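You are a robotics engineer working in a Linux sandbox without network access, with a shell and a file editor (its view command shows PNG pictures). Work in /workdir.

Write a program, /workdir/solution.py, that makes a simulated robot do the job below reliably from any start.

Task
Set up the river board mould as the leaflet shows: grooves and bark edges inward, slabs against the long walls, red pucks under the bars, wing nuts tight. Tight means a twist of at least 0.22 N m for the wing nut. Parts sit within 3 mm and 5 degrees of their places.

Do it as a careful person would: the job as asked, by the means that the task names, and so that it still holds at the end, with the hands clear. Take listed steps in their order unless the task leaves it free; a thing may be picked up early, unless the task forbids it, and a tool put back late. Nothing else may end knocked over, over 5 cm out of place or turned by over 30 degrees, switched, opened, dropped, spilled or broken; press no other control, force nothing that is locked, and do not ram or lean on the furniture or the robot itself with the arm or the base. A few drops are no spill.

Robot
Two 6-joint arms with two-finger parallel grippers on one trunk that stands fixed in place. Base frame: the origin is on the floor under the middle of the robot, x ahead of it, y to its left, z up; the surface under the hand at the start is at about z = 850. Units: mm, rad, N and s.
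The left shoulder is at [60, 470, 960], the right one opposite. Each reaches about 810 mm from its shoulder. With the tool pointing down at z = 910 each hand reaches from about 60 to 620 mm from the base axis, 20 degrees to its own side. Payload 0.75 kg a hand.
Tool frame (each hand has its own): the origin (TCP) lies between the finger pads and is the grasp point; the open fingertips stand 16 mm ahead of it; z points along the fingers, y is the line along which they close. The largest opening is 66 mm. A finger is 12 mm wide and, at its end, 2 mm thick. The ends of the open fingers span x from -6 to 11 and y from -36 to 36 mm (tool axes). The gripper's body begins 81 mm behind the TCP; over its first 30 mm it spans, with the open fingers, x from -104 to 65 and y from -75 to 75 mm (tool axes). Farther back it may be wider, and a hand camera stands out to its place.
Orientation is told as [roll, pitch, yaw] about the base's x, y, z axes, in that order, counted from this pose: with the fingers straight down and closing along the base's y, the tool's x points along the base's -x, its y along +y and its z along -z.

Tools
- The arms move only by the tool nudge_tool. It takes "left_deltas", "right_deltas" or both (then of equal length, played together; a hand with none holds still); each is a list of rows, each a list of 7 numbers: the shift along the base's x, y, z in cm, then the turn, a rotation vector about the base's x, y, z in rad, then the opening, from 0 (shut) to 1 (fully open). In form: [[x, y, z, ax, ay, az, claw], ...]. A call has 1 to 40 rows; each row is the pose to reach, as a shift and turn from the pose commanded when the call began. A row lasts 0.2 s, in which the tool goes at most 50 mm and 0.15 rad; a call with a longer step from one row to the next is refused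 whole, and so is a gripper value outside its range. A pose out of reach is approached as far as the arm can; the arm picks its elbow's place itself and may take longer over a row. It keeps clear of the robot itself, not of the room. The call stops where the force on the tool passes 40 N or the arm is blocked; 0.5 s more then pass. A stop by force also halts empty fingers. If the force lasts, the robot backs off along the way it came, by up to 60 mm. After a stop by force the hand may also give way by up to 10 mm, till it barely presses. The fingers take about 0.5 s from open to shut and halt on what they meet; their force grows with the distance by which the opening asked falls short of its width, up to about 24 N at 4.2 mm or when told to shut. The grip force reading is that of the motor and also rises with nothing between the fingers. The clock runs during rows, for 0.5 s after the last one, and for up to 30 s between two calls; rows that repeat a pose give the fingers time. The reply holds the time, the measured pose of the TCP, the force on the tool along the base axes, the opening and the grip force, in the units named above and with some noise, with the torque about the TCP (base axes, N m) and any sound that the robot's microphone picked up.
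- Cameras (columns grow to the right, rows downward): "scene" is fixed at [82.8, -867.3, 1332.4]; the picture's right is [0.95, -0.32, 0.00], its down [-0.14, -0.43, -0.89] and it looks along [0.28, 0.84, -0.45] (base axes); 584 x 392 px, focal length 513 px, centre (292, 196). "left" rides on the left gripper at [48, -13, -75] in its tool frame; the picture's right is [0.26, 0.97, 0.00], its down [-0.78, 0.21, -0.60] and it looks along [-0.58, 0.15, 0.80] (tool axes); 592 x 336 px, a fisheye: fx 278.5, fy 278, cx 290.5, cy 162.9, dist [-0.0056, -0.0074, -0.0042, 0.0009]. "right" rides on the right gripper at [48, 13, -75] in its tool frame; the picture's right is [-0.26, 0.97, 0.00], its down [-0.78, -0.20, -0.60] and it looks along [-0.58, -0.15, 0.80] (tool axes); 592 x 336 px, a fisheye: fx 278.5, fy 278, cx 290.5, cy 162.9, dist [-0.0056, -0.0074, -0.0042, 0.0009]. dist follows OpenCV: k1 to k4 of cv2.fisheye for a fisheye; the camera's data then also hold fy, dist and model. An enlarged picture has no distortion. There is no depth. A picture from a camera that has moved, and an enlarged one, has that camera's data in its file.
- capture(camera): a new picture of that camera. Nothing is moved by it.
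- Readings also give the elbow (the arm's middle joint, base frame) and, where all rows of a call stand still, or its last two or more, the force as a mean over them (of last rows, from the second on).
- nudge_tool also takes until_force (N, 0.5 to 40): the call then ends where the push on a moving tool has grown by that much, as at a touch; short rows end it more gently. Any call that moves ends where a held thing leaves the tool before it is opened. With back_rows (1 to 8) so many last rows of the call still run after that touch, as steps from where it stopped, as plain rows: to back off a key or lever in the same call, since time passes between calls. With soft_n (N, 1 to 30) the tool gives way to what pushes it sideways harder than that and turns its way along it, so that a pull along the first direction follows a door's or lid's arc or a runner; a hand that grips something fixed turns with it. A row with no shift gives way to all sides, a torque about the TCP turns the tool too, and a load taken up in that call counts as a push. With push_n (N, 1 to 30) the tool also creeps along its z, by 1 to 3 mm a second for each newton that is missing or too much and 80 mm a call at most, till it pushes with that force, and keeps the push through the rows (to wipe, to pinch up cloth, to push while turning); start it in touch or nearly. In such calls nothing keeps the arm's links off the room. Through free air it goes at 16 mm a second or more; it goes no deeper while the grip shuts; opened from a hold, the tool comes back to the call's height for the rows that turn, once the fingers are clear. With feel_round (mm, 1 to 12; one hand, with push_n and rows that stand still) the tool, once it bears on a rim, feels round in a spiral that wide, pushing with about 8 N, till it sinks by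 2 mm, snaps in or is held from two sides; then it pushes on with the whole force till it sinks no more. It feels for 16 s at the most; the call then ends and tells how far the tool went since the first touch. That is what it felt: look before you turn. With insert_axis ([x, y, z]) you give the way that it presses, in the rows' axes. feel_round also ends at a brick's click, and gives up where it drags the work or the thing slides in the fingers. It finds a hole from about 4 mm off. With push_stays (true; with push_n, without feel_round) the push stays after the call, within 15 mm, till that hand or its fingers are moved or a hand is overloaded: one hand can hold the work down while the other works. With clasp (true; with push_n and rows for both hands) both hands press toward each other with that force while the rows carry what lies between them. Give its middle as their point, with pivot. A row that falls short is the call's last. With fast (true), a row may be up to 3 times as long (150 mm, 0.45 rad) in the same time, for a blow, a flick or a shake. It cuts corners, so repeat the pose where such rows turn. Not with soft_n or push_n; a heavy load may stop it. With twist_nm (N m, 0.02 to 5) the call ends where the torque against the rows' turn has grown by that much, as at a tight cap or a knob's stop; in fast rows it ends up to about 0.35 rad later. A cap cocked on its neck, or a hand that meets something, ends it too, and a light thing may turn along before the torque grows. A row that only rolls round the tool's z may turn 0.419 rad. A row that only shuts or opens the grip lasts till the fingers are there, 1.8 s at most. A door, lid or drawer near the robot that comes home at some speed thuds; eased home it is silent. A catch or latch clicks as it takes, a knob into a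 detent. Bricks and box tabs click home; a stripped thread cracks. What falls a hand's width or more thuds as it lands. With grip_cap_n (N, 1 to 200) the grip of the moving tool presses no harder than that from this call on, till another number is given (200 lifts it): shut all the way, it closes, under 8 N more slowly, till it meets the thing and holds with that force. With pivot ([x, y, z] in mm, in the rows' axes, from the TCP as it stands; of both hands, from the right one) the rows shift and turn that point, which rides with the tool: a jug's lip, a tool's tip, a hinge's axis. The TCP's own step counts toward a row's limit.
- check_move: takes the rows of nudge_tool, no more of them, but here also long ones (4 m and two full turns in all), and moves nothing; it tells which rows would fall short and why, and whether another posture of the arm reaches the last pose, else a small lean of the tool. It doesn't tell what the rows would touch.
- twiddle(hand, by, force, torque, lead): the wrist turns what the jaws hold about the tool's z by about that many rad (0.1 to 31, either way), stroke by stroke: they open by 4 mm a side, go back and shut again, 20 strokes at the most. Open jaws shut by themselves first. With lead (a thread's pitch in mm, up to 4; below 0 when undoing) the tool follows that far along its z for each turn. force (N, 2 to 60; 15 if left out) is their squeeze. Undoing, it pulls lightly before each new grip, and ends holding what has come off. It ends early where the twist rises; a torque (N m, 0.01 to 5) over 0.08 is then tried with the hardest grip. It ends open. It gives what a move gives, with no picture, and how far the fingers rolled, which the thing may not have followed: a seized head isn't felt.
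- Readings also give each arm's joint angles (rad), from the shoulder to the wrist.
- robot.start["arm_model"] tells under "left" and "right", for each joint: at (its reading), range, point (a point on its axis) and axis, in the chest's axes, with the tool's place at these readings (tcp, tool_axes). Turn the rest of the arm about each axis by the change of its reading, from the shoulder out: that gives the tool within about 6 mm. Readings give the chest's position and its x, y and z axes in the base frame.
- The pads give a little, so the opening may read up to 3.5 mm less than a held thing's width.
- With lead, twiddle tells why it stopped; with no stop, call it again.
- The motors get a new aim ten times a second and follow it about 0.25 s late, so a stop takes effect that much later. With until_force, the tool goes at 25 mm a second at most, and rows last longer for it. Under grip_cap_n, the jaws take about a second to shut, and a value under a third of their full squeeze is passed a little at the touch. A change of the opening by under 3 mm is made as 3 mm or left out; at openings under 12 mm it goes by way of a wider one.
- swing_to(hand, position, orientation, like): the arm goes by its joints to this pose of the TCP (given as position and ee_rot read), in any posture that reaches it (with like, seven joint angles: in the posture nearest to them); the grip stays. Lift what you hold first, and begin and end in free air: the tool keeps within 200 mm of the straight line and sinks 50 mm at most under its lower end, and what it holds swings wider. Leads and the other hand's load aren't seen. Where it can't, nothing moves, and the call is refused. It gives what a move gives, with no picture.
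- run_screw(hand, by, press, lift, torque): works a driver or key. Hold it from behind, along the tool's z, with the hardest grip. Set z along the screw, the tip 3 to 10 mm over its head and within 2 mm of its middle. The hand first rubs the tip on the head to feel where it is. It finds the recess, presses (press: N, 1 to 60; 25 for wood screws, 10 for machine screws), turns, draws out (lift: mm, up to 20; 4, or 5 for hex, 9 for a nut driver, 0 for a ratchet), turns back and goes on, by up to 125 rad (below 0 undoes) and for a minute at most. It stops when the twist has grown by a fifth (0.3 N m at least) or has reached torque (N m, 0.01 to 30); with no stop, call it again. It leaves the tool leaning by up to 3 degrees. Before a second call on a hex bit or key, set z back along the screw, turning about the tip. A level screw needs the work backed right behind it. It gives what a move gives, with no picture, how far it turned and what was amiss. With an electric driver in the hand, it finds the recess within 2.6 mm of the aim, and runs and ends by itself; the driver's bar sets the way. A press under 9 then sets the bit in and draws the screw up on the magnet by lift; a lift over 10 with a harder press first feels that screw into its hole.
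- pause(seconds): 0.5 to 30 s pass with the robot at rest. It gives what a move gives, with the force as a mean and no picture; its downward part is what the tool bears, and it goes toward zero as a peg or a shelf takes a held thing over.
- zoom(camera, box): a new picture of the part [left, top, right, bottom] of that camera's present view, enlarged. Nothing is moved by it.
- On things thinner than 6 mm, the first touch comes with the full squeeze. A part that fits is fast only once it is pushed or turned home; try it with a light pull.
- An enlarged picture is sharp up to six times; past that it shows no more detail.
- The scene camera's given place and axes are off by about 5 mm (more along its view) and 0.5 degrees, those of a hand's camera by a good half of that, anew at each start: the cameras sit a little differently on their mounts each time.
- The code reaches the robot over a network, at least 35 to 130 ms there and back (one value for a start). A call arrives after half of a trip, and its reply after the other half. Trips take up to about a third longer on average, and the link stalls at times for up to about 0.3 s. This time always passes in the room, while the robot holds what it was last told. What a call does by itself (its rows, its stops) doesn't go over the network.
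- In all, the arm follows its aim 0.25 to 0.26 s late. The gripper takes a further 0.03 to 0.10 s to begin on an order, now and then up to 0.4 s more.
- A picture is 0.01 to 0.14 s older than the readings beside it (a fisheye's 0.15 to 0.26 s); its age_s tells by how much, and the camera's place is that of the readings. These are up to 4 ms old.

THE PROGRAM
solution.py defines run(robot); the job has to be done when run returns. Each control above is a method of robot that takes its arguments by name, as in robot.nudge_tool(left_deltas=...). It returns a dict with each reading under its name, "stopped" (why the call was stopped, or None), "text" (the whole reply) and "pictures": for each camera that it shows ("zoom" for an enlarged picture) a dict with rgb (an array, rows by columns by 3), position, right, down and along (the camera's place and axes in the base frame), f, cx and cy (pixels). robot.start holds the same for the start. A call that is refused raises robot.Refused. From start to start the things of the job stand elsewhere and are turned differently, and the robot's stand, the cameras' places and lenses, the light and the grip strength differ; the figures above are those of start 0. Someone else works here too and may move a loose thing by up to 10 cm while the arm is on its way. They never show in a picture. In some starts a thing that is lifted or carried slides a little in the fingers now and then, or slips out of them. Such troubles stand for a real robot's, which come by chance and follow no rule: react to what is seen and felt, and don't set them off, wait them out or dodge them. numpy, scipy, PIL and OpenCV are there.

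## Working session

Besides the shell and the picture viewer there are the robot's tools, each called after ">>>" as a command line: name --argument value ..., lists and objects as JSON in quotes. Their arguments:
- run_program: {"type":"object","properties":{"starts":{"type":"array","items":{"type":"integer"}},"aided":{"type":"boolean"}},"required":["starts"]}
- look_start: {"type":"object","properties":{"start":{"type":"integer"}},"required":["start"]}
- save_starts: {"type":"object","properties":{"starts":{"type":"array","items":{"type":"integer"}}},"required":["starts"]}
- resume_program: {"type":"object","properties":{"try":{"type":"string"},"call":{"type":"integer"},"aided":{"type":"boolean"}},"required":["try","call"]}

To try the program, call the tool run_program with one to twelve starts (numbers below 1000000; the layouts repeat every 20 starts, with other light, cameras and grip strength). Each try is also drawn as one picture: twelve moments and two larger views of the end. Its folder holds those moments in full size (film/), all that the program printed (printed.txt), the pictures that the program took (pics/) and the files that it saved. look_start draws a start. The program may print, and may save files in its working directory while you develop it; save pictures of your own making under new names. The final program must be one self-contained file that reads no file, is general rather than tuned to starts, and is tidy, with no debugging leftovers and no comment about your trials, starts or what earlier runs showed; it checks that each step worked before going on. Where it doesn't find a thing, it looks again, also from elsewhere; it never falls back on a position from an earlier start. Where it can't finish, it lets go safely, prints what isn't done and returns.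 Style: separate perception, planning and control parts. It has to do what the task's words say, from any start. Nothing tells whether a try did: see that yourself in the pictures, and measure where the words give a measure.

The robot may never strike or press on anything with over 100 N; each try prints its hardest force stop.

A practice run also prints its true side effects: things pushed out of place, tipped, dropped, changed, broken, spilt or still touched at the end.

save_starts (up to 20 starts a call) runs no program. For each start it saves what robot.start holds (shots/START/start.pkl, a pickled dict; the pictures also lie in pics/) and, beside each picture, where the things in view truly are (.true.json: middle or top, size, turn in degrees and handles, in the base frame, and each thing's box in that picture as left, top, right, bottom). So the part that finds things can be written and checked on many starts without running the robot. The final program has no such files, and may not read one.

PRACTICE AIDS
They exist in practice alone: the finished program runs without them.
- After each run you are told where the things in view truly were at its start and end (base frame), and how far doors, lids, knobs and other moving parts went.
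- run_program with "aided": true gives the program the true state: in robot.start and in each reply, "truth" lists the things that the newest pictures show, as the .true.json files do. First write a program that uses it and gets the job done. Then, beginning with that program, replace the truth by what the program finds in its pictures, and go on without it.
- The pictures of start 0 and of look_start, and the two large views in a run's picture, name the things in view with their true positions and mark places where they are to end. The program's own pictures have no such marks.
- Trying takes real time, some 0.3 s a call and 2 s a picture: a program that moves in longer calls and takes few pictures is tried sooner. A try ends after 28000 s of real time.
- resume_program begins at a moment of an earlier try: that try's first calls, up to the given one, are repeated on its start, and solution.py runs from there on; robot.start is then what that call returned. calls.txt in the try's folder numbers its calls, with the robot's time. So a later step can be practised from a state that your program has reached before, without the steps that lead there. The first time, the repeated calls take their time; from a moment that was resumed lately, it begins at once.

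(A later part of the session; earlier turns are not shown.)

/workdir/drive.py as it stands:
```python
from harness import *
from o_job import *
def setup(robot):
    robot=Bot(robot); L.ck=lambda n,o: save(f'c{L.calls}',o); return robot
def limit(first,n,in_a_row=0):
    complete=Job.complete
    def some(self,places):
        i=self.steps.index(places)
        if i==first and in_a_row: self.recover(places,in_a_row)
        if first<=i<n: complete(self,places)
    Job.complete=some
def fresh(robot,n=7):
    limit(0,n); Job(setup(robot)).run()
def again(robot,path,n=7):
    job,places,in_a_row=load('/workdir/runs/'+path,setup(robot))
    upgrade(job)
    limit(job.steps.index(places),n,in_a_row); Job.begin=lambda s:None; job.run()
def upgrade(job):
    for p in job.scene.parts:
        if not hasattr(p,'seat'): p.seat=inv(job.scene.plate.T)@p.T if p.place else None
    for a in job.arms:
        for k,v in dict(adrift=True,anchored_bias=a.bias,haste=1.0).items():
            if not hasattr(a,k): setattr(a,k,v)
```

>>> run_program --starts '[0,1,3,2,4,6,9]'

```text
start 0: the program crashed; ended at 310 s after 127 calls; force stops 0; side effects: rm wall0 is still touched; picture: runs/047_start0/film.png
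truly, at the start (base frame, mm): long mould wall middle [527.0, 10.0, 882.0], turned -96.0 degrees; end wall middle [379.0, 487.0, 882.0], turned -62.0 degrees; clamp bar middle [390.0, -199.0, 870.0], turned -96.0 degrees; long mould wall middle [586.0, 4.0, 882.0], turned 84.0 degrees; end wall middle [566.0, 546.0, 876.0], turned -59.0 degrees; clamp bar middle [384.0, -259.0, 870.0], turned -96.0 degrees; walnut slab middle [455.0, 250.0, 874.0], turned 174.0 degrees; ash slab middle [465.0, 341.0, 874.0], turned 174.0 degrees; pressure puck middle [283.0, -309.0, 869.0], turned -96.0 degrees; wide washer middle [278.0, -361.0, 871.0], turned -96.0 degrees; pressure puck middle [353.0, -316.0, 869.0], turned -96.0 degrees; wide washer middle [347.0, -368.0, 871.0], turned -96.0 degrees; pressure puck middle [433.0, -328.0, 869.0], turned 84.0 degrees; wide washer middle [417.0, -375.0, 871.0], turned -96.0 degrees; pressure puck middle [546.0, -366.0, 869.0], turned -24.0 degrees; wide washer middle [487.0, -383.0, 871.0], turned -96.0 degrees
truly, at the end (base frame, mm): long mould wall middle [216.0, -75.0, 869.0], turned 4.0 degrees; end wall middle [379.0, 487.0, 882.0], turned -62.0 degrees; clamp bar middle [390.0, -199.0, 870.0], turned -96.0 degrees; long mould wall middle [580.0, -6.0, 899.0], turned 82.0 degrees; end wall middle [566.0, 547.0, 876.0], turned -59.0 degrees; clamp bar middle [384.0, -258.0, 870.0], turned -96.0 degrees; walnut slab middle [456.0, 250.0, 874.0], turned 174.0 degrees; ash slab middle [465.0, 341.0, 874.0], turned 174.0 degrees; pressure puck middle [283.0, -308.0, 869.0], turned -96.0 degrees; wide washer middle [278.0, -361.0, 871.0], turned -96.0 degrees; pressure puck middle [353.0, -315.0, 869.0], turned -96.0 degrees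; wide washer middle [348.0, -368.0, 871.0], turned -96.0 degrees; pressure puck middle [433.0, -328.0, 869.0], turned 84.0 degrees; wide washer middle [417.0, -375.0, 871.0], turned -96.0 degrees; pressure puck middle [546.0, -366.0, 869.0], turned -24.0 degrees; wide washer middle [487.0, -382.0, 871.0], turned -96.0 degrees
Setback in step 2: the part does not go down
Setback in step 2: stopped in row 7 (right hand): the arm was blocked; the commanded pose is now the measured one
Traceback (most recent call last):
  File "solution.py", line 28, in run
    if kind is LONG: job.complete(places)
                     ~~~~~~~~~~~~^^^^^^^^
  File "/workdir/src/o_job.py", line 139, in complete
    self.recover(places, in_a_row)
    ~~~~~~~~~~~~^^^^^^^^^^^^^^^^^^
  File "/workdir/src/o_job.py", line 120, in recover
    raise Unfinished('the mould was not found again')
o_job.Unfinished: the mould was not found again

start 1: the program crashed; ended at 1208 s after 759 calls; force stops 0; side effects: rm wall1 is still touched; picture: runs/047_start1/film.png
truly, at the start (base frame, mm): long mould wall middle [577.0, 110.0, 882.0], turned -96.0 degrees; end wall middle [483.0, 527.0, 882.0], turned -96.0 degrees; clamp bar middle [440.0, -99.0, 870.0], turned -96.0 degrees; long mould wall middle [636.0, 104.0, 882.0], turned 84.0 degrees; end wall middle [568.0, 571.0, 882.0], turned -96.0 degrees; clamp bar middle [434.0, -159.0, 870.0], turned -96.0 degrees; walnut slab middle [505.0, 350.0, 874.0], turned 174.0 degrees; ash slab middle [515.0, 441.0, 874.0], turned 174.0 degrees; pressure puck middle [333.0, -209.0, 869.0], turned -96.0 degrees; wide washer middle [328.0, -261.0, 871.0], turned -96.0 degrees; pressure puck middle [403.0, -216.0, 869.0], turned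 -96.0 degrees; wide washer middle [397.0, -268.0, 871.0], turned -96.0 degrees; pressure puck middle [472.0, -223.0, 869.0], turned -96.0 degrees; wide washer middle [467.0, -275.0, 871.0], turned -96.0 degrees; pressure puck middle [577.0, -223.0, 869.0], turned -26.0 degrees; wide washer middle [537.0, -283.0, 871.0], turned -96.0 degrees
truly, at the end (base frame, mm): long mould wall middle [364.0, 130.0, 891.0], turned -96.0 degrees; end wall middle [484.0, 525.0, 882.0], turned -96.0 degrees; clamp bar middle [441.0, -100.0, 870.0], turned -96.0 degrees; long mould wall middle [339.0, 131.0, 924.0], turned -96.0 degrees; end wall middle [569.0, 569.0, 882.0], turned -96.0 degrees; clamp bar middle [435.0, -160.0, 870.0], turned -96.0 degrees; walnut slab middle [506.0, 349.0, 874.0], turned 174.0 degrees; ash slab middle [516.0, 439.0, 874.0], turned 174.0 degrees; pressure puck middle [335.0, -210.0, 869.0], turned -96.0 degrees; wide washer middle [329.0, -263.0, 871.0], turned -96.0 degrees; pressure puck middle [404.0, -217.0, 869.0], turned -96.0 degrees; wide washer middle [399.0, -270.0, 871.0], turned -96.0 degrees; pressure puck middle [474.0, -224.0, 869.0], turned -96.0 degrees; pressure puck middle [578.0, -225.0, 869.0], turned -26.0 degrees; wing nut middle [323.0, -326.0, 872.0], turned -96.0 degrees; wing nut middle [393.0, -333.0, 872.0], turned -96.0 degrees
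Setback in step 2: the part does not go down
Setback in step 2: the part does not go down
Setback in step 2: the part does not go down
Setback in step 2: the part does not go down
Setback in step 2: the part does not go down
Setback in step 2: the part does not go down
Setback in step 2: the part does not go down
Setback in step 2: the part does not go down
Setback in step 2: the part does not go down
Setback in step 2: the part does not go down
Setback in step 2: the part does not go down
Setback in step 2: the part does not go down
Setback in step 2: the part does not go down
Setback in step 2: the part does not go down
Setback in step 2: the part does not go down
Traceback (most recent call last):
  File "solution.py", line 28, in run
    if kind is LONG: job.complete(places)
                     ~~~~~~~~~~~~^^^^^^^^
  File "/workdir/src/o_job.py", line 152, in complete
    raise Unfinished(f'the {places[0].kind.name} would not go in place')
o_job.Unfinished: the long wall would not go in place

start 3: the program crashed; ended at 213 s after 73 calls; force stops 0; side effects: none; picture: runs/047_start3/film.png
truly, at the start (base frame, mm): long mould wall middle [527.0, 10.0, 882.0], turned -96.0 degrees; end wall middle [433.0, 427.0, 882.0], turned -96.0 degrees; clamp bar middle [390.0, -199.0, 870.0], turned -96.0 degrees; long mould wall middle [586.0, 4.0, 882.0], turned 84.0 degrees; end wall middle [553.0, 543.0, 877.0], turned 45.0 degrees; clamp bar middle [384.0, -259.0, 870.0], turned -96.0 degrees; walnut slab middle [455.0, 250.0, 874.0], turned 174.0 degrees; ash slab middle [465.0, 341.0, 874.0], turned 174.0 degrees; pressure puck middle [283.0, -309.0, 869.0], turned -96.0 degrees; wide washer middle [278.0, -361.0, 871.0], turned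 -96.0 degrees; pressure puck middle [353.0, -316.0, 869.0], turned -96.0 degrees; wide washer middle [347.0, -368.0, 871.0], turned -96.0 degrees; pressure puck middle [436.0, -331.0, 869.0], turned 6.0 degrees; wide washer middle [417.0, -375.0, 871.0], turned -96.0 degrees; pressure puck middle [518.0, -349.0, 869.0], turned 44.0 degrees; wide washer middle [487.0, -383.0, 871.0], turned -96.0 degrees
truly, at the end (base frame, mm): long mould wall middle [324.0, -9.0, 899.0], turned -112.0 degrees; end wall middle [433.0, 427.0, 882.0], turned -96.0 degrees; clamp bar middle [390.0, -199.0, 870.0], turned -96.0 degrees; long mould wall middle [586.0, 4.0, 882.0], turned 84.0 degrees; end wall middle [553.0, 543.0, 877.0], turned 45.0 degrees; clamp bar middle [384.0, -259.0, 870.0], turned -96.0 degrees; walnut slab middle [455.0, 250.0, 874.0], turned 174.0 degrees; ash slab middle [465.0, 341.0, 874.0], turned 174.0 degrees; pressure puck middle [283.0, -309.0, 869.0], turned -96.0 degrees; wide washer middle [278.0, -361.0, 871.0], turned -96.0 degrees; pressure puck middle [353.0, -316.0, 869.0], turned -96.0 degrees; wide washer middle [347.0, -368.0, 871.0], turned -96.0 degrees; pressure puck middle [436.0, -331.0, 869.0], turned 6.0 degrees; wide washer middle [417.0, -375.0, 871.0], turned -96.0 degrees; pressure puck middle [518.0, -349.0, 869.0], turned 44.0 degrees; wide washer middle [487.0, -383.0, 871.0], turned -96.0 degrees
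Traceback (most recent call last):
  File "solution.py", line 26, in run
    job.recover(places,1)
    ~~~~~~~~~~~^^^^^^^^^^
  File "/workdir/src/o_job.py", line 118, in recover
    self.unload(in_a_row < 3 and self.scene.plate not in self.lost)
    ~~~~~~~~~~~^^^^^^^^^^^^^^^^^^^^^^^^^^^^^^^^^^^^^^^^^^^^^^^^^^^^
  File "/workdir/src/o_job.py", line 107, in unload
    worker.put(None, stopovers(self.scene, part))
    ~~~~~~~~~~^^^^^^^^^^^^^^^^^^^^^^^^^^^^^^^^^^^
  File "/workdir/src/l_work.py", line 269, in put
    self.let_go(arm, place, local)
    ~~~~~~~~~~~^^^^^^^^^^^^^^^^^^^
  File "/workdir/src/l_work.py", line 369, in let_go
    raise Lost(part)
l_work.Lost: lost sight of the long wall

start 2: the program ran to its end; ended at 201 s after 79 calls; force stops 0; side effects: none; picture: runs/047_start2/film.png
truly, at the start (base frame, mm): long mould wall middle [577.0, -40.0, 882.0], turned -96.0 degrees; end wall middle [483.0, 377.0, 882.0], turned -96.0 degrees; clamp bar middle [440.0, -249.0, 870.0], turned -96.0 degrees; long mould wall middle [636.0, -46.0, 882.0], turned 84.0 degrees; end wall middle [568.0, 421.0, 882.0], turned -96.0 degrees; clamp bar middle [434.0, -309.0, 870.0], turned -96.0 degrees; walnut slab middle [505.0, 200.0, 874.0], turned 174.0 degrees; ash slab middle [515.0, 291.0, 874.0], turned 174.0 degrees; pressure puck middle [333.0, -359.0, 869.0], turned -96.0 degrees; wide washer middle [328.0, -411.0, 871.0], turned -96.0 degrees; pressure puck middle [403.0, -366.0, 869.0], turned -96.0 degrees; wide washer middle [397.0, -419.0, 871.0], turned -96.0 degrees; pressure puck middle [507.0, -366.0, 869.0], turned -17.0 degrees; wide washer middle [467.0, -426.0, 871.0], turned -96.0 degrees; pressure puck middle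 [573.0, -386.0, 869.0], turned -176.0 degrees; wide washer middle [537.0, -433.0, 871.0], turned -96.0 degrees
truly, at the end (base frame, mm): long mould wall middle [577.0, -40.0, 882.0], turned -96.0 degrees; end wall middle [483.0, 377.0, 882.0], turned -96.0 degrees; clamp bar middle [375.0, -62.0, 887.0], turned 162.0 degrees; long mould wall middle [636.0, -46.0, 882.0], turned 84.0 degrees; end wall middle [568.0, 421.0, 882.0], turned -96.0 degrees; clamp bar middle [434.0, -309.0, 870.0], turned -96.0 degrees; walnut slab middle [505.0, 200.0, 874.0], turned 174.0 degrees; ash slab middle [515.0, 291.0, 874.0], turned 174.0 degrees; pressure puck middle [333.0, -359.0, 869.0], turned -96.0 degrees; wide washer middle [328.0, -411.0, 871.0], turned -96.0 degrees; pressure puck middle [403.0, -366.0, 869.0], turned -96.0 degrees; wide washer middle [397.0, -418.0, 871.0], turned -96.0 degrees; pressure puck middle [507.0, -366.0, 869.0], turned -17.0 degrees; wide washer middle [467.0, -426.0, 871.0], turned -96.0 degrees; pressure puck middle [573.0, -386.0, 869.0], turned -176.0 degrees; wide washer middle [537.0, -433.0, 871.0], turned -96.0 degrees

start 4: the program ran to its end; ended at 188 s after 75 calls; force stops 0; side effects: none; picture: runs/047_start4/film.png
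truly, at the start (base frame, mm): long mould wall middle [527.0, 10.0, 882.0], turned -96.0 degrees; end wall middle [429.0, 420.0, 882.0], turned 97.0 degrees; clamp bar middle [390.0, -199.0, 870.0], turned -96.0 degrees; long mould wall middle [586.0, 4.0, 882.0], turned 84.0 degrees; end wall middle [578.0, 549.0, 860.0], turned 111.0 degrees; clamp bar middle [384.0, -259.0, 870.0], turned -96.0 degrees; walnut slab middle [455.0, 250.0, 874.0], turned 174.0 degrees; ash slab middle [465.0, 341.0, 874.0], turned 174.0 degrees; pressure puck middle [283.0, -309.0, 869.0], turned -96.0 degrees; wide washer middle [278.0, -361.0, 871.0], turned -96.0 degrees; pressure puck middle [353.0, -316.0, 869.0], turned -96.0 degrees; wide washer middle [347.0, -368.0, 871.0], turned -96.0 degrees; pressure puck middle [432.0, -326.0, 869.0], turned 169.0 degrees; wide washer middle [417.0, -375.0, 871.0], turned -96.0 degrees; pressure puck middle [529.0, -353.0, 869.0], turned 47.0 degrees; wide washer middle [487.0, -383.0, 871.0], turned -96.0 degrees
truly, at the end (base frame, mm): long mould wall middle [527.0, 10.0, 882.0], turned -96.0 degrees; end wall middle [429.0, 420.0, 882.0], turned 97.0 degrees; clamp bar middle [332.0, 29.0, 887.0], turned -7.0 degrees; long mould wall middle [586.0, 4.0, 882.0], turned 84.0 degrees; end wall middle [578.0, 549.0, 860.0], turned 111.0 degrees; clamp bar middle [384.0, -259.0, 870.0], turned -96.0 degrees; walnut slab middle [455.0, 250.0, 874.0], turned 174.0 degrees; ash slab middle [465.0, 341.0, 874.0], turned 174.0 degrees; pressure puck middle [283.0, -309.0, 869.0], turned -96.0 degrees; wide washer middle [278.0, -361.0, 871.0], turned -96.0 degrees; pressure puck middle [353.0, -316.0, 869.0], turned -96.0 degrees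; wide washer middle [347.0, -368.0, 871.0], turned -96.0 degrees; pressure puck middle [432.0, -326.0, 869.0], turned 169.0 degrees; wide washer middle [417.0, -375.0, 871.0], turned -96.0 degrees; pressure puck middle [529.0, -353.0, 869.0], turned 47.0 degrees; wide washer middle [487.0, -383.0, 871.0], turned -96.0 degrees

start 6: the program ran to its end; ended at 129 s after 48 calls; force stops 0; side effects: none; picture: runs/047_start6/film.png
truly, at the start (base frame, mm): long mould wall middle [527.0, 60.0, 882.0], turned -96.0 degrees; end wall middle [433.0, 477.0, 882.0], turned -96.0 degrees; clamp bar middle [390.0, -149.0, 870.0], turned -96.0 degrees; long mould wall middle [586.0, 54.0, 882.0], turned 84.0 degrees; end wall middle [480.0, 610.0, 860.0], turned -94.0 degrees; clamp bar middle [384.0, -209.0, 870.0], turned -96.0 degrees; walnut slab middle [455.0, 300.0, 874.0], turned 174.0 degrees; ash slab middle [465.0, 391.0, 874.0], turned 174.0 degrees; pressure puck middle [283.0, -259.0, 869.0], turned -96.0 degrees; wide washer middle [278.0, -311.0, 871.0], turned -96.0 degrees; pressure puck middle [353.0, -266.0, 869.0], turned -96.0 degrees; wide washer middle [347.0, -318.0, 871.0], turned -96.0 degrees; pressure puck middle [422.0, -273.0, 869.0], turned -96.0 degrees; wide washer middle [417.0, -326.0, 871.0], turned -96.0 degrees; pressure puck middle [534.0, -277.0, 869.0], turned -113.0 degrees; wide washer middle [487.0, -333.0, 871.0], turned -96.0 degrees
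truly, at the end (base frame, mm): long mould wall middle [527.0, 60.0, 882.0], turned -96.0 degrees; end wall middle [433.0, 477.0, 882.0], turned -96.0 degrees; clamp bar middle [390.0, -149.0, 870.0], turned -96.0 degrees; long mould wall middle [586.0, 54.0, 882.0], turned 84.0 degrees; end wall middle [480.0, 610.0, 860.0], turned -94.0 degrees; clamp bar middle [384.0, -209.0, 870.0], turned -96.0 degrees; walnut slab middle [455.0, 300.0, 874.0], turned 174.0 degrees; ash slab middle [465.0, 391.0, 874.0], turned 174.0 degrees; pressure puck middle [283.0, -259.0, 869.0], turned -96.0 degrees; wide washer middle [278.0, -311.0, 871.0], turned -96.0 degrees; pressure puck middle [353.0, -266.0, 869.0], turned -96.0 degrees; wide washer middle [347.0, -318.0, 871.0], turned -96.0 degrees; pressure puck middle [422.0, -273.0, 869.0], turned -96.0 degrees; wide washer middle [417.0, -326.0, 871.0], turned -96.0 degrees; pressure puck middle [534.0, -277.0, 869.0], turned -113.0 degrees; wing nut middle [271.0, -374.0, 872.0], turned -96.0 degrees

start 9: the program ran to its end; ended at 193 s after 74 calls; force stops 0; side effects: none; picture: runs/047_start9/film.png
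truly, at the start (base frame, mm): long mould wall middle [527.0, 10.0, 882.0], turned -96.0 degrees; end wall middle [433.0, 427.0, 882.0], turned -96.0 degrees; clamp bar middle [390.0, -199.0, 870.0], turned -96.0 degrees; long mould wall middle [586.0, 4.0, 882.0], turned 84.0 degrees; end wall middle [518.0, 471.0, 882.0], turned -96.0 degrees; clamp bar middle [384.0, -259.0, 870.0], turned -96.0 degrees; walnut slab middle [455.0, 250.0, 874.0], turned 174.0 degrees; ash slab middle [465.0, 341.0, 874.0], turned 174.0 degrees; pressure puck middle [283.0, -309.0, 869.0], turned -96.0 degrees; wide washer middle [278.0, -361.0, 871.0], turned -96.0 degrees; pressure puck middle [353.0, -316.0, 869.0], turned -96.0 degrees; wide washer middle [347.0, -368.0, 871.0], turned -96.0 degrees; pressure puck middle [422.0, -323.0, 869.0], turned -96.0 degrees; wide washer middle [417.0, -375.0, 871.0], turned -96.0 degrees; pressure puck middle [540.0, -405.0, 869.0], turned 65.0 degrees; wide washer middle [487.0, -383.0, 871.0], turned -96.0 degrees
truly, at the end (base frame, mm): long mould wall middle [527.0, 10.0, 882.0], turned -96.0 degrees; end wall middle [433.0, 427.0, 882.0], turned -96.0 degrees; clamp bar middle [390.0, -199.0, 870.0], turned -96.0 degrees; long mould wall middle [586.0, 4.0, 882.0], turned 84.0 degrees; end wall middle [518.0, 471.0, 882.0], turned -96.0 degrees; clamp bar middle [384.0, -259.0, 870.0], turned -96.0 degrees; walnut slab middle [340.0, 136.0, 891.0], turned 131.0 degrees; ash slab middle [465.0, 341.0, 874.0], turned 174.0 degrees; pressure puck middle [283.0, -309.0, 869.0], turned -96.0 degrees; wide washer middle [278.0, -361.0, 871.0], turned -96.0 degrees; pressure puck middle [353.0, -316.0, 869.0], turned -96.0 degrees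; wide washer middle [347.0, -368.0, 871.0], turned -96.0 degrees; pressure puck middle [422.0, -323.0, 869.0], turned -96.0 degrees; wide washer middle [417.0, -375.0, 871.0], turned -96.0 degrees; pressure puck middle [540.0, -405.0, 869.0], turned 65.0 degrees; wide washer middle [487.0, -383.0, 871.0], turned -96.0 degrees
```

```bash
cd /workdir; cp tmp/built_044.py solution.py; for s in 0 1 3 2 4 6 9; do echo "--- $s"; ./lg runs/047_start$s | grep "===\|!!!\|STOP\|CRASH\|no plan\|blocked\|SOUND\|FINAL\|found\|refind" | cut -c1-200 | head -24; done
```

```text
--- 0
[43 87s] === upsetting LW
[61 151s] !!! lost sight of the LW
[67 163s] refind [0.88, 0.93, 0.94]
[67 163s] found LW [357.49 -126.49 891.21] 175.8141980936843 [0.07 1. -0.]
[67 163s] === state [(LW, array([0., 0., 1.])), (LW, array([-0., 1., -0.]))]
[67 163s] === move LW right place 10.3 [-60. 0. 28.] lean 35
[99 229s] !!! SETBACK the part does not go down 
[104 239s] STOPPED nudge_tool stopped in row 7 (right hand): the arm was blocked; the commanded pose is now the measured one
[104 239s] !!! SETBACK stopped in row 7 (right hand): the arm was blocked; the commanded pose is now the measured one 
--- 1
[43 88s] === upsetting LW
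[66 174s] !!! lost sight of the LW
[73 193s] refind [0.16, 0.17, 0.4, 0.93]
[73 193s] found LW [347.76 133.83 891.2] 84.18410011849467 [0.99 -0.1 -0.]
[73 193s] === state [(LW, array([0., 0., 1.])), (LW, array([0., 1., 0.]))]
[73 193s] === move LW left stop 12.2 [15. 0. 28.] lean 38
[96 233s] === move LW left place 0.3 [-0. -0. 28.] lean 10
[127 282s] !!! SETBACK the part does not go down 
[144 308s] === move LW left place 0.6 [0. -0. 28.] lean 5
[171 349s] !!! SETBACK the part does not go down 
[188 377s] === move LW left place 0.6 [-0. 0. 28.] lean 15
[217 418s] !!! SETBACK the part does not go down 
[234 444s] === move LW left place 0.9 [-0. 0. 28.] lean 10
[261 483s] !!! SETBACK the part does not go down 
[279 510s] === move LW left place 1.3 [15. -0. 28.] lean 15
[306 548s] !!! SETBACK the part does not go down 
[323 574s] === move LW left place 1.8 [15. -0. 28.] lean 15
[351 614s] !!! SETBACK the part does not go down 
[369 640s] === move LW left place 1.0 [-0. 0. 28.] lean 20
[399 686s] !!! SETBACK the part does not go down 
[417 712s] === move LW left place 0.8 [-15. 0. 28.] lean 10
[443 750s] !!! SETBACK the part does not go down 
[460 774s] === move LW left place 1.5 [-0. 0. 28.] lean 15
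[488 815s] !!! SETBACK the part does not go down 
--- 3
[43 90s] === upsetting LW
[57 168s] !!! lost sight of the LW
--- 2
[43 92s] === upsetting bar
[65 164s] !!! lost sight of the bar
[72 182s] refind [0.41, 0.84]
[72 182s] found bar [371.71 -61.9 879.] 72.28672879677993 [0. 0. 1.]
[72 182s] === state [(bar, array([0., -0., 1.])), (bar, array([0., -0., 1.]))]
[72 182s] === righting False False
[72 182s] === state [(bar, array([0., -0., 1.])), (bar, array([0., -0., 1.]))]
--- 4
[43 86s] === upsetting bar
[61 149s] !!! lost sight of the bar
[68 168s] refind [0.4, 0.82]
[68 168s] found bar [330.15 24.96 879.] 83.04069134866762 [0. 0. 1.]
[68 168s] === state [(bar, array([0., 0., 1.])), (bar, array([-0., 0., 1.]))]
[68 168s] === righting False False
[68 168s] === state [(bar, array([0., 0., 1.])), (bar, array([-0., 0., 1.]))]
--- 6
[43 85s] === cannot upset
[43 85s] === state [(walnut, array([-0., -0., 1.]))]
[43 85s] === righting False False
[43 85s] === state [(walnut, array([-0., -0., 1.]))]
--- 9
[43 89s] === upsetting walnut
[61 161s] !!! lost sight of the walnut
[67 174s] refind [0.91]
[67 174s] found walnut [350.24 137.54 879.] 130.83293356349145 [0. 0. 1.]
[67 174s] === state [(walnut, array([0., 0., 1.]))]
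[67 174s] === righting False False
[67 174s] === state [(walnut, array([0., 0., 1.]))]
```

View /workdir/runs/047_start0/film.png

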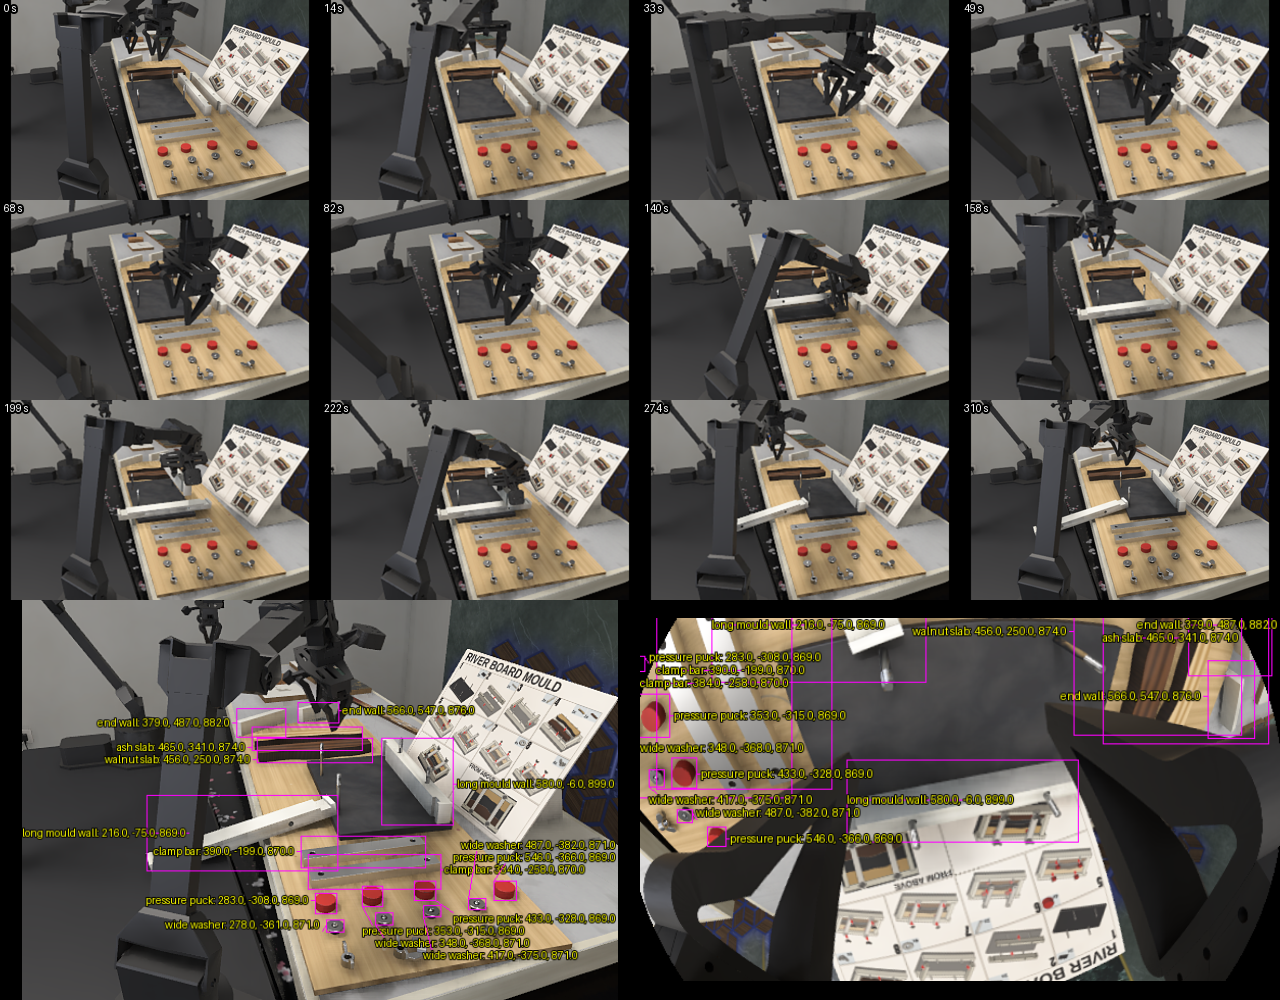

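```bash
cd /workdir; cat src/i_plan.py
```

```text
from h_space import *
# ======================================================================================
# Planning 2: where each part belongs, and the grasps and stopovers that take it there
# ======================================================================================

FLIPPED, ON_END = rot(EX * np.pi), rot(EY * np.pi / 2)
SLAB_Y = STUD_Y - LONG_WALL[1] / 2 - SLAB_BACK
SLAB_GAP, SLAB_PLAY = 23.0, 1.5
BAR_TOP = LONG_WALL[2] + BAR[2]
NUT_START = STUD_TOP - 9.0
SHOULDER_TORQUE = 11.95


def alike(kind, T, period=None):
    """The poses in which a part looks the same as at T."""
    turns = [rot_z(yaw) for yaw in np.arange(0, 2 * np.pi - 0.01, period or kind.period or 15 * DEG)]
    if kind in (END, CLAMP):
        turns += [R @ FLIPPED for R in turns]
    return T[..., None, :, :] @ np.array([turned(np.eye(4), R, kind.shape.centre * EZ) for R in turns])


class Place:
    """Where a part belongs in the mould's frame. It is set down at the offset from there, straight
    down from the height entry."""

    def __init__(self, kind, position, yaw, entry, offset=(0, 0, 0)):
        self.kind, self.T, self.entry, self.offset = kind, pose(position, rot_z(yaw)), entry, np.array(offset, float)
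        self.retouches = 0

    def poses(self, mould):
        """All poses that the part may be set down in."""
        return alike(self.kind, mould @ shifted(self.T, self.offset), 15 * DEG if self.kind is NUT else None)


def leaflet():
    """The places to fill, step by step."""
    sides, corners = (-1, 1), list(itertools.product((-1, 1), (1, -1)))
    return [[Place(LONG, (0, y * STUD_Y, 0), np.pi * (y > 0), STUD_TOP) for y in sides],
            [Place(END, (x * (GROOVE[0] + GROOVE[1]) / 2, 0, 0), np.pi / 2, LONG_WALL[2]) for x in sides],
            [Place(kind, (0, y * SLAB_Y, 0), np.pi * (y > 0), END_WALL[2], (0, -y * SLAB_GAP, 0))
             for kind, y in ((WALNUT_SLAB, -1), (ASH_SLAB, 1))],
            [Place(PUCK, (x * STUD_X, y * PUCK_Y, SLAB_HEIGHT), 0, 10) for x, y in corners],
            [Place(CLAMP, (x * STUD_X, 0, LONG_WALL[2]), np.pi / 2, STUD_TOP - LONG_WALL[2]) for x in sides],
            [Place(WASHER, (x * STUD_X, y * STUD_Y, BAR_TOP), 0, STUD_TOP - BAR_TOP) for x, y in corners],
            [Place(NUT, (x * STUD_X, y * STUD_Y, BAR_TOP + WASHER_HEIGHT), 0, STUD_TOP - NUT_START,
                   (0, 0, NUT_START - BAR_TOP - WASHER_HEIGHT)) for x, y in corners]]


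def misplacement(mould, part, place):
    """The step from a place to a part's pose, in the mould's axes. Turns that don't show are left out,
    and a slab that lies between the end walls is no farther along than they let it."""
    poses = alike(part.kind, place.T)
    steps = np.array([step_between(T, inv(mould) @ part.T) for T in poses])
    step = steps[np.linalg.norm(steps[:, 3:], axis=1).argmin()]
    if part.kind in SLABS and abs(step[0]) < 6 and abs(step[2]) < 3:
        step[0] = np.clip(step[0], -SLAB_PLAY, SLAB_PLAY)
    return step * [1, 1, 1, 1, 1, part.shape.big]


def pinches(kind):
    """The ways to pinch a part: the point between the pads, the line along which they close, the
    width there, and how far the fingertips reach past the point."""
    if kind is LONG:
        return [((x, 0, 28), EY, LONG_WALL[1], 8) for x in range(-60, 61, 15)] \
            + [((0, y, LONG_WALL[2] / 2), EZ, LONG_WALL[2], 4) for y in (-4, 4)]
    if kind is END:
        return [((x, 0, 20), axis, width, 4) for x in (-55, -25, 0, 25, 55)
                for axis, width in ((EY, END_WALL[1]), (EZ, END_WALL[2]))]
    if kind in SLABS:
        widths = ASH_WIDTHS if kind is ASH_SLAB else WALNUT_WIDTHS
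        xs = np.linspace(-SLAB_LENGTH / 2, SLAB_LENGTH / 2, len(widths))
        return [((xs[i], widths[i] / 2 - SLAB_BACK, 17), EY, widths[i], 5) for i in range(5, len(widths) - 5)
                if abs(widths[i + 1] - widths[i - 1]) < 3] \
            + [((0, y - SLAB_BACK, SLAB_HEIGHT / 2), EZ, SLAB_HEIGHT, 4) for y in (9, widths[len(widths) // 2] - 9)]
    if kind is CLAMP:
        return [((x, 0, 8), EY, BAR[1], 4) for x in range(0, 46, 15)] + [((0, y, 8), EZ, BAR[2], 4) for y in (-6, 6)]
    if kind is NUT:
        return [((0, 0, 6.5), EY, 2 * HUB_RADIUS, 3.5), ((0, 0, 16), EX, 2 * WING[2][0], 4),
                ((0, 0, HUB_HEIGHT / 2), EZ, HUB_HEIGHT, 3.5)]
    if kind is PUCK:
        return [((0, 0, PUCK_HEIGHT / 2), EY, 2 * PUCK_RADIUS, 3.5)]
    return [((0, 0, WASHER_HEIGHT / 2), EY, 2 * WASHER_RADIUS, sink) for sink in (3.5, 6.5)]


@functools.lru_cache(maxsize=None)
class Grasps:
    """The tool's poses in a part's frame, with the point and width pinched and a cost for a less sure grip."""

    def __init__(self, kind):
        rows = []
        leans = range(-180, 180, 15) if kind is END else range(-60, 61, 5) if kind is NUT else range(-40, 41, 5)
        for (point, closing, width, sink), side, lean in itertools.product(pinches(kind), (1, -1), leans):
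            axial = kind is NUT and closing[2] > 0
            if side < 0 and not (kind.period == 2 * np.pi or kind is CLAMP or axial) or axial and abs(lean) > 15:
                continue
            z = rot(closing * lean * DEG) @ (-EZ if closing[2] == 0 else EY if point[1] < 0 else -EY)
            R = np.c_[np.cross(side * closing, z), side * closing, z]
            T = pose(point - R @ (TIP - [0.3, 0, sink]), R)
            body = apply(T, gripper_clouds(round(width))[1])
            if min(solid.distance(body).min() for solid in kind.shape.solids) > 4:
                twist = 2 * (kind.mass * point[0] / 16) ** 2 + (point[0] / 100) ** 2
                doubt = 3 * (kind is NUT and width > 20) + 4 * axial + 0.6 * (kind is WASHER and sink < 5)
                rows.append((T, point, width, twist + doubt))
        self.poses, self.points, self.widths, self.costs = map(np.array, zip(*rows))


def lean_cost(tool_z, tool_x, leeway=0):
    """Steep tools and steep views from the camera are preferred."""
    lean, sight = (np.arccos(np.clip(-v[..., 2], -1, 1)) for v in (tool_z, 0.9 * tool_z - 0.436 * tool_x))
    return np.where(lean < (62 + 8 * leeway) * DEG, 2 * lean ** 2 + sight ** 2, np.inf)


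def fitting(relief, kind, tools, openings, wedging, leeway):
    """How well open grippers fit in among the things: a cost, and how far each has to rise to clear the support."""
    costs, lifts = np.zeros(len(tools)), np.zeros(len(tools))
    openings = np.minimum(np.rint(openings), FULL_OPENING)
    for opening in np.unique(openings):
        some = openings == opening
        fingers, body = (apply(tools[some], cloud) for cloud in gripper_clouds(opening))
        lift = np.maximum(relief.rise(fingers, 1.5) + (0 if kind is WASHER else 2), 0)
        tight = 0.5 * (relief.rise(fingers, 3) > lift + 1) + 0.4 * (relief.rise(fingers, 6) > lift + 1) \
            + 1.0 * (relief.rise(body, 12) + 12 > lift)
        if wedging:
            wedged = np.maximum(relief.rise(apply(tools[some], blade_cloud(opening)), 1.5) + 2, 3)
            tight, lift = tight + 3 * (lift >= 6), np.where(lift < 6, lift, wedged)
        fits = (lift < (9 if kind is WASHER else 6) + 6 * leeway) & (relief.rise(body, 6 - 3 * leeway) + 5 - 5 * leeway < lift)
        costs[some] = np.where(fits, tight + 0.05 * lift, np.inf)
        lifts[some] = lift
    return costs, lifts


def tool_costs(hand, relief, kind, tools, entry, openings, wedging=False, leeway=0):
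    """What it costs a hand to come straight down from the height entry to each of the poses, and the rises.
    With leeway, the margins are used up that a plan keeps for a part that slides in the fingers."""
    costs, lifts = lean_cost(tools[:, :3, 2], tools[:, :3, 0], leeway), np.zeros(len(tools))
    costs[np.linalg.norm(hand.chain.wrist(tools), axis=1) > sum(hand.chain.lengths[1:3]) + 15] = np.inf
    some = np.isfinite(costs)
    if some.any():
        costs[some] += np.maximum(*(strain(hand.chain, hand.angles_for(lifted(tools[some], height)), leeway)
                                    for height in (0, entry)))
        some = np.isfinite(costs)
        tight, lifts[some] = fitting(relief, kind, tools[some], openings[some], wedging, leeway)
        costs[some] += tight
    return costs, lifts


class Options:
    """What each hand's grasps cost on a part, with the tool's poses and openings. Of the part's
    poses, the skews about its length and the gaps beside it, the best one counts."""

    def __init__(self, hands, relief, kind, poses, entry, gaps, skews=(0,), picking=False):
        grasps, tried = Grasps(kind), []
        count = len(grasps.costs)
        for skew, (rank, gap) in itertools.product(skews, enumerate(gaps)):
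            tools = (poses[:, None] @ turned(grasps.poses, rot(EX * skew), grasps.points)).reshape(-1, 4, 4)
            openings = np.tile(np.minimum(grasps.widths + 2 * gap + 45 * abs(skew), FULL_OPENING), len(poses))
            extra = np.where(np.abs(poses[:, 2, :3] @ grasps.poses[:, :3, 1].T) < 0.15, grasps.costs, np.inf).ravel() \
                + 15 * skew ** 2 + 1.5 * bool(skew) + 0.6 * rank
            tried.append((tools, openings, extra, np.full(len(extra), bool(skew))))
        tools, openings, extra, skewed = map(np.concatenate, zip(*tried))
        some, wedging, rows = np.isfinite(extra), picking and kind.shape.big, []
        for hand in hands:
            costs, lifts = extra.copy(), np.zeros(len(extra))
            more, lifts[some] = tool_costs(hand, relief, kind, tools[some], entry, openings[some], wedging)
            costs[some] += more + (picking and kind is WASHER) * 8 * (lifts[some] > 0) * (1 - tools[some, 2, 2] ** 2)
            best = costs.reshape(-1, count).argmin(0) * count + np.arange(count)
            chosen = poses[best // count % len(poses)]
            rows.append((costs[best], lifted(tools[best], lifts[best]), openings[best], chosen, skewed[best]))
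        self.costs, self.tools, self.openings, self.poses, self.skewed = map(np.concatenate, zip(*rows))


def least_costs(hands, kind, poses):
    """Lower bounds of the costs of all grasps, for each of many sets of poses."""
    grasps = Grasps(kind)
    xs, ys, zs = (np.einsum('paij,gj->pagi', poses[..., :3, :3], grasps.poses[:, :3, i]).astype(np.float32) for i in range(3))
    costs, bounds = np.where(np.abs(ys[..., 2]) < 0.15, grasps.costs + lean_cost(zs, xs), np.inf), []
    for hand in hands:
        wrists = apply(poses, apply(grasps.poses, [0, 0, -hand.chain.lengths[5]])) - hand.chain.shoulder
        spare = sum(hand.chain.lengths[1:3]) - np.linalg.norm(wrists, axis=-1)
        bounds.append((costs + np.where(spare > 3, 2 * np.maximum(1 - spare / 35, 0) ** 2, np.inf)).min(1))
    return np.hstack(bounds)


def tipping(kind, poses, side):
    """The poses on one long edge from which a part falls into the given ones. Its side +y or -y is the upper one."""
    corners = kind.shape.corners
    angle = 0.75 * np.arctan2(*np.ptp(corners, axis=0)[1:])
    return poses @ turned(np.eye(4), rot(EX * side * angle), EY * side * (side * corners[:, 1]).min())


def stopovers(scene, part):
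    """Poses in which a part can be put down for a while, on the board or on what is already in place.
    A part that is upset is stood on an edge, so that it falls upright."""
    kind, mould = part.kind, scene.plate.T
    relief = Relief(scene.board, [p for p in scene.parts if p is not part])
    support = Relief(scene.board, [p for p in scene.parts if p.place or p is scene.plate])
    rests, big = [UPRIGHT], kind.shape.big
    if abs(part.T[2, 1]) > 0.7:
        rests += {END: [ON_END], NUT: [ON_SIDE, ON_SIDE.T]}.get(kind, [])
    spots = box_corners((-330, -230, -110, -40, 0, 40, 110, 230, 280, 330), (-85, -47, 0, 47), (0,))
    grid = box_corners(np.linspace(-1, 1, 41 if big else 9), np.linspace(-1, 1, 9), (0,))
    yaws = np.arange(0, max(kind.period - 0.01, 0.01), 15 * DEG)
    frames = (mould @ pose(spots[:, None], axis_turns(2, yaws))).reshape(-1, 4, 4)
    outward = (grid[:, None, :2] * box_corners((-1, 1), (-1, 1), (0,))[:, :2]).min(-1)
    corners = (outward > 0.45) & (np.abs(grid[:, :1]) < 0.82) if big else outward > 0.9
    found = []
    for R in rests:
        footprints = apply(frames, grid * (np.ptp(kind.shape.corners @ R.T, axis=0) / 2 + (5 if R is UPRIGHT else 18)))
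        borne = support.at(footprints) > relief.at(footprints, 6).max(1)[:, None] - 0.9
        steady = (borne[..., None] & corners).any(1).all(1)
        found += [lifted(frame @ kind.resting(R, 0), np.median(support.at(points)[bears]) - frame[2, 3])
                  for frame, points, bears in zip(frames[steady], footprints[steady], borne[steady])]
    poses = np.array(found).reshape(-1, 4, 4)
    return tipping(kind, poses[poses[:, 2, 3] < mould[2, 3] + 2], np.sign(part.T[2, 1])) if is_upset(kind, part.T) else poses


class Move:
    """One hand picks a part up and puts it down in a place, or else at a stopover."""

    def __init__(self, part, hands, start, choice, place, stopover, cost):
        grasps = Grasps(part.kind)
        h, g = divmod(choice, len(grasps.costs))
        self.part, self.hand, self.place, self.stopover, self.cost = part, hands[h], place, stopover, cost
        self.opening, self.width = start.openings[choice], grasps.widths[g]
        self.grasp = inv(part.T) @ start.tools[choice]
        labels = inv(part.T) @ start.poses[choice]
        self.point, self.closing = apply(labels, grasps.points[g]), labels[:3, :3] @ grasps.poses[g, :3, 1]


class Planner:
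    """Finds the first move of the cheapest way, by at most two stopovers, from a part's pose to one of the places."""

    STOPOVER = 5.0

    def __init__(self, scene, kind, places, askew):
        self.scene, self.mould, self.kind, self.hands, self.places = scene, scene.plate.T, kind, scene.hands, places
        self.skews = np.arange(-askew, askew + 1, 8) * DEG
        self.parts = [p for p in scene.parts if p.kind is kind and not p.place]
        relief = Relief(scene.board, [p for p in scene.parts if p not in self.parts])
        self.ends = np.array([self._end_costs(relief, place) for place in places])

    def _end_costs(self, relief, place):
        costs = Options(self.hands, relief, self.kind, place.poses(self.mould), place.entry + 8, (3,)).costs
        if self.kind is NUT:
            grasps = Grasps(NUT)
            costs += np.tile(np.where(grasps.widths < 20, 8 * np.arccos(-grasps.poses[:, 2, 2]) ** 2, np.inf), len(self.hands))
        return costs

    def _start(self, relief, part):
        options = Options(self.hands, relief, self.kind, alike(self.kind, part.T), 25, (7, 4, 3), self.skews, picking=True)
        options.costs += np.random.default_rng(part.setbacks).random(len(options.costs)) * max(part.setbacks - 1, 0)
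        return options

    def _direct(self, part, start):
        totals = self.ends + np.where(start.skewed, np.inf, start.costs)
        place, choice = np.unravel_index(totals.argmin(), totals.shape)
        return Move(part, self.hands, start, choice, self.places[place], None, totals.min())

    def _by_stopover(self, part, start, limit):
        """The best move to a stopover, if the whole way costs less than the limit. Stopovers are
        rated by lower bounds, and checked in full only when they are on the best way."""
        relief = Relief(self.scene.board, [p for p in self.scene.parts if p is not part])
        poses = alike(self.kind, stopovers(self.scene, part))
        costs, checked, last = least_costs(self.hands, self.kind, poses), np.zeros(len(poses), bool), self.ends.min(0)
        while len(poses):
            one = (costs + last).min(1) + self.STOPOVER
            onward = costs + one[:, None]
            two = (costs + onward.min(0)).min(1) + self.STOPOVER
            totals = (costs + start.costs).min(1) + np.minimum(one, two)
            first = totals.argmin()
            if totals[first] >= limit:
                break
            needed = [first] + [(onward + costs[first]).min(1).argmin()] * bool(two[first] < one[first])
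            if checked[needed].all():
                return Move(part, self.hands, start, (costs[first] + start.costs).argmin(), None, poses[first, 0], totals[first])
            for i in needed:
                if not checked[i]:
                    exact = Options(self.hands, relief, self.kind, poses[i], 25, (7,)).costs
                    costs[i], checked[i] = np.maximum(exact - 0.5, costs[i]), True
        return None

    def righting(self):
        """The move that takes an upset part to where it falls upright, or None."""
        for part in self.parts:
            if is_upset(self.kind, part.T):
                start, poses = self._start(Relief(self.scene.board, self.scene.parts), part), stopovers(self.scene, part)
                relief = Relief(self.scene.board, [p for p in self.scene.parts if p is not part])
                for choice in np.argsort(start.costs)[:min(np.isfinite(start.costs).sum(), 16)]:
                    move = Move(part, self.hands, start, choice, None, poses, start.costs[choice])
                    openings = np.full(len(poses), move.width + 5)
                    if np.isfinite(tool_costs(move.hand, relief, self.kind, poses @ move.grasp, 15, openings, leeway=1)[0]).any():
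                        return move
        return None

    def next_move(self):
        """The move to make next, or None if no part can be brought to a place."""
        relief, starts, best = Relief(self.scene.board, self.scene.parts), {}, None
        for part in sorted(self.parts, key=lambda part: norm(part.at - self.mould[:3, 3])):
            starts[part] = self._start(relief, part)
            move = self._direct(part, starts[part])
            best = move if best is None or move.cost < best.cost else best
            if best.cost < self.ends.min() + 1.5:
                break
        for part, start in sorted(starts.items(), key=lambda item: item[1].costs.min()):
            if start.costs.min() + self.ends.min() + self.STOPOVER + 2 < best.cost:
                best = self._by_stopover(part, start, best.cost - 1) or best
        return best if best and np.isfinite(best.cost) else self.righting()


def plan_move(scene, places):
    """The next move towards the places. Long walls may be taken a little askew, other parts only if need be."""
    kind = places[0].kind
    return next(filter(None, (Planner(scene, kind, places, askew).next_move() for askew in (24 * (kind is LONG), 40))), None)


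def plan_slide(hand, relief, most_torque):
    """The shift over the free board that brings the held part near enough for the shoulder to lift it."""
    lengths = np.arange(0, 121, 8.0)
    shifts = lengths[:, None, None] * np.array([level(angle) for angle in np.arange(24) * 15 * DEG])
    tools = shifted(hand.tool, shifts)
    angles = hand.angles_for(tools.reshape(-1, 4, 4)).reshape(*shifts.shape[:2], 6)
    excess = (hand.own_torques(angles) + hand.load_torques(angles))[..., 1] - most_torque
    if excess[0, 0] < 0:
        return np.zeros(3)
    rises = relief.rise(apply(tools, tool_cloud(hand)), 4.5)
    free = (rises < max(rises[0, 0], 0) + 4) & (strain(hand.chain, angles) <= strain(hand.chain, angles[0, 0]) + 1)
    costs = np.where(np.logical_and.accumulate(free), 500 * np.maximum(excess + 0.2, 0) + lengths[:, None], np.inf)
    return shifts.reshape(-1, 3)[costs.argmin()]


def best_release(hand, relief, poses, entry):
    """Of the poses for the held part, the one that suits the hand best, and its cost."""
    tools = poses @ inv(hand.part.grip)
    costs = tool_costs(hand, relief, hand.part.kind, tools, entry, np.full(len(tools), hand.opening + 5), leeway=1)[0]
    return min(zip(poses, costs), key=lambda option: option[1], default=(None, np.inf))


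def steep_poses(hand, point, leans):
    """Poses of the tool with its tip at a point, leaning towards the shoulder and rolled every way."""
    turns, leans = (a.ravel() for a in np.meshgrid(np.arange(-165, 166, 15) * DEG, leans))
    R = rot_z(heading(point - hand.chain.shoulder)) @ axis_turns(1, -leans) @ axis_turns(2, turns) @ TOOL_DOWN
    return pose(point - R @ TIP, R)


def plan_spill(hand, relief, board):
    """A pose of the tool low over the free board, tilted sideways so that a washer let go of falls flat."""
    spots = apply(board, box_corners((-280, 280), (0, 60), (BOARD_TOP + 17,)))
    tools = np.vstack([steep_poses(hand, spot, [30 * DEG]) for spot in spots])
    costs = tool_costs(hand, relief, WASHER, tools, 30, np.full(len(tools), 32.0))[0] - 20 * np.abs(tools[:, 2, 1])
    return tools[np.argmin(costs + 10 * (relief.at(apply(tools, TIP), 36) > relief.board_top + 1))]


def slab_gaps(mould, slab):
    """How far the two ends of a slab's sawn edge are from its long wall."""
    ends = apply(inv(mould @ slab.place.T) @ slab.T, [(x * SLAB_LENGTH / 2, -SLAB_BACK, 0) for x in (-1, 1)])
    return ends[:, 1] + SLAB_BACK


def plan_push(hands, relief, mould, slab):
    """The hand, its pose in the river and the way to go, to push a slab against its long wall."""
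    gaps, widths = slab_gaps(mould, slab), ASH_WIDTHS if slab.kind is ASH_SLAB else WALNUT_WIDTHS
    x = 70 * (gaps[1] - gaps[0]) / max(gaps.sum(), 1.0) + (-4 if slab.kind is ASH_SLAB else -2)
    bark = np.interp(x, np.linspace(-SLAB_LENGTH / 2, SLAB_LENGTH / 2, len(widths)), widths) - SLAB_BACK
    direction, options = -(mould @ slab.place.T)[:3, 1], []
    for hand, away in itertools.product(hands, (9, 13, 17)):
        tools = steep_poses(hand, apply(slab.T, (x, bark + away, SLAB_HEIGHT - 11)), np.arange(0, 41, 5) * DEG)
        costs, lifts = tool_costs(hand, relief, slab.kind, tools, 40, np.zeros(len(tools)))
        costs += strain(hand.chain, hand.angles_for(shifted(tools, direction * (gaps.mean() + away + 5)))) + 0.3 * lifts \
            + 0.5 * np.abs(np.sin(2 * np.arcsin(np.clip(tools[:, :3, 1] @ direction, -1, 1))))
        options.append((costs.min(), hand, lifted(tools, lifts)[costs.argmin()], away))
    cost, hand, tool, away = min(options, key=lambda option: option[0])
    trace('   push plan', hand.name, cost, away, x, gaps)
    return (hand, tool, direction, np.interp(x, (-SLAB_LENGTH / 2, SLAB_LENGTH / 2), gaps), away) if np.isfinite(cost) else None


# How parts are led in. A row gives the shift along and across the part, the height of its lowest edge's middle over
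# the entry, and the degrees by which its leading end and its leading side dip. The first row is the start, the others
# are steps from there. A level step ends at a touch.
STRAIGHT = [(0, 0, 3, 0, 0)]
INTO_GROOVES = [(-2.5, -3, 6, 1.5, 12), (0, 0, -12, 0, 0), (7, 0, 0, 0, 0), (0, 0, -2, -2, 0), (0, 6.5, 0, 0, 0),
                (0, 0, -7, 0.5, -7), (0, -0.5, -5, 0, -5)]
BETWEEN_WALLS = [(-4, 0, 10, 2.5, 0), (0, 0, -13, 0, 0), (9, 0, 0, 0, 0), (0, 0, -9, -2.5, 0), (-0.5, 0, -8, 0, 0)]
SPIRAL = [(r * np.cos(a), r * np.sin(a), 0) for r, a in zip(np.linspace(1.5, 4.5, 25), np.arange(25) * np.pi / 4)]


class Way:
    """How a kind of part goes into its place: the rows that lead it in, how closely it has to start,
    how far from its middle the points lie that have to meet the mould, its play once it is in, and
    how far over its place it may be let go of."""

    def __init__(self, kind, rows, tolerance, reach, play, fall):
        self.kind, self.start, self.steps, self.fall = kind, np.array(rows[0], float), np.array(rows[1:], float), fall
        self.tolerance, self.play, self.keys = tolerance, play, np.array([[-reach, 0, 0], [reach, 0, 0]], float)

    def pose(self, T, row, ends=1, sides=1):
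        """The part's pose at a row, where T is its pose at the entry."""
        along, size = T[:3, 0] * ends, np.ptp(self.kind.shape.corners, axis=0)
        across = np.cross(EZ, along) * sides
        edge = apply(T, self.kind.shape.centre) - EZ * size[2] / 2 + across * size[1] / 2
        x, y, z, pitch, roll = row
        return shifted(turned(T, rot(np.cross(EZ, along * pitch + across * roll) * DEG), edge), along * x + across * y + EZ * z)


WAYS = {way.kind: way for way in (
    Way(LONG, STRAIGHT, 0.9, STUD_X, 0.4, 3.5), Way(END, INTO_GROOVES, 1.4, END_WALL[0] / 2, 0.5, 3.5),
    *(Way(kind, BETWEEN_WALLS, 2.0, SLAB_LENGTH / 2, SLAB_PLAY, 3.5) for kind in SLABS),
    Way(PUCK, STRAIGHT, 0.9, 0, 1.2, 6), Way(CLAMP, STRAIGHT, 1.1, STUD_Y, 0.6, 3.5),
    Way(WASHER, STRAIGHT, 0.7, 0, 0.4, 8), Way(NUT, STRAIGHT, 0.7, 0, 0.3, 6))}
```

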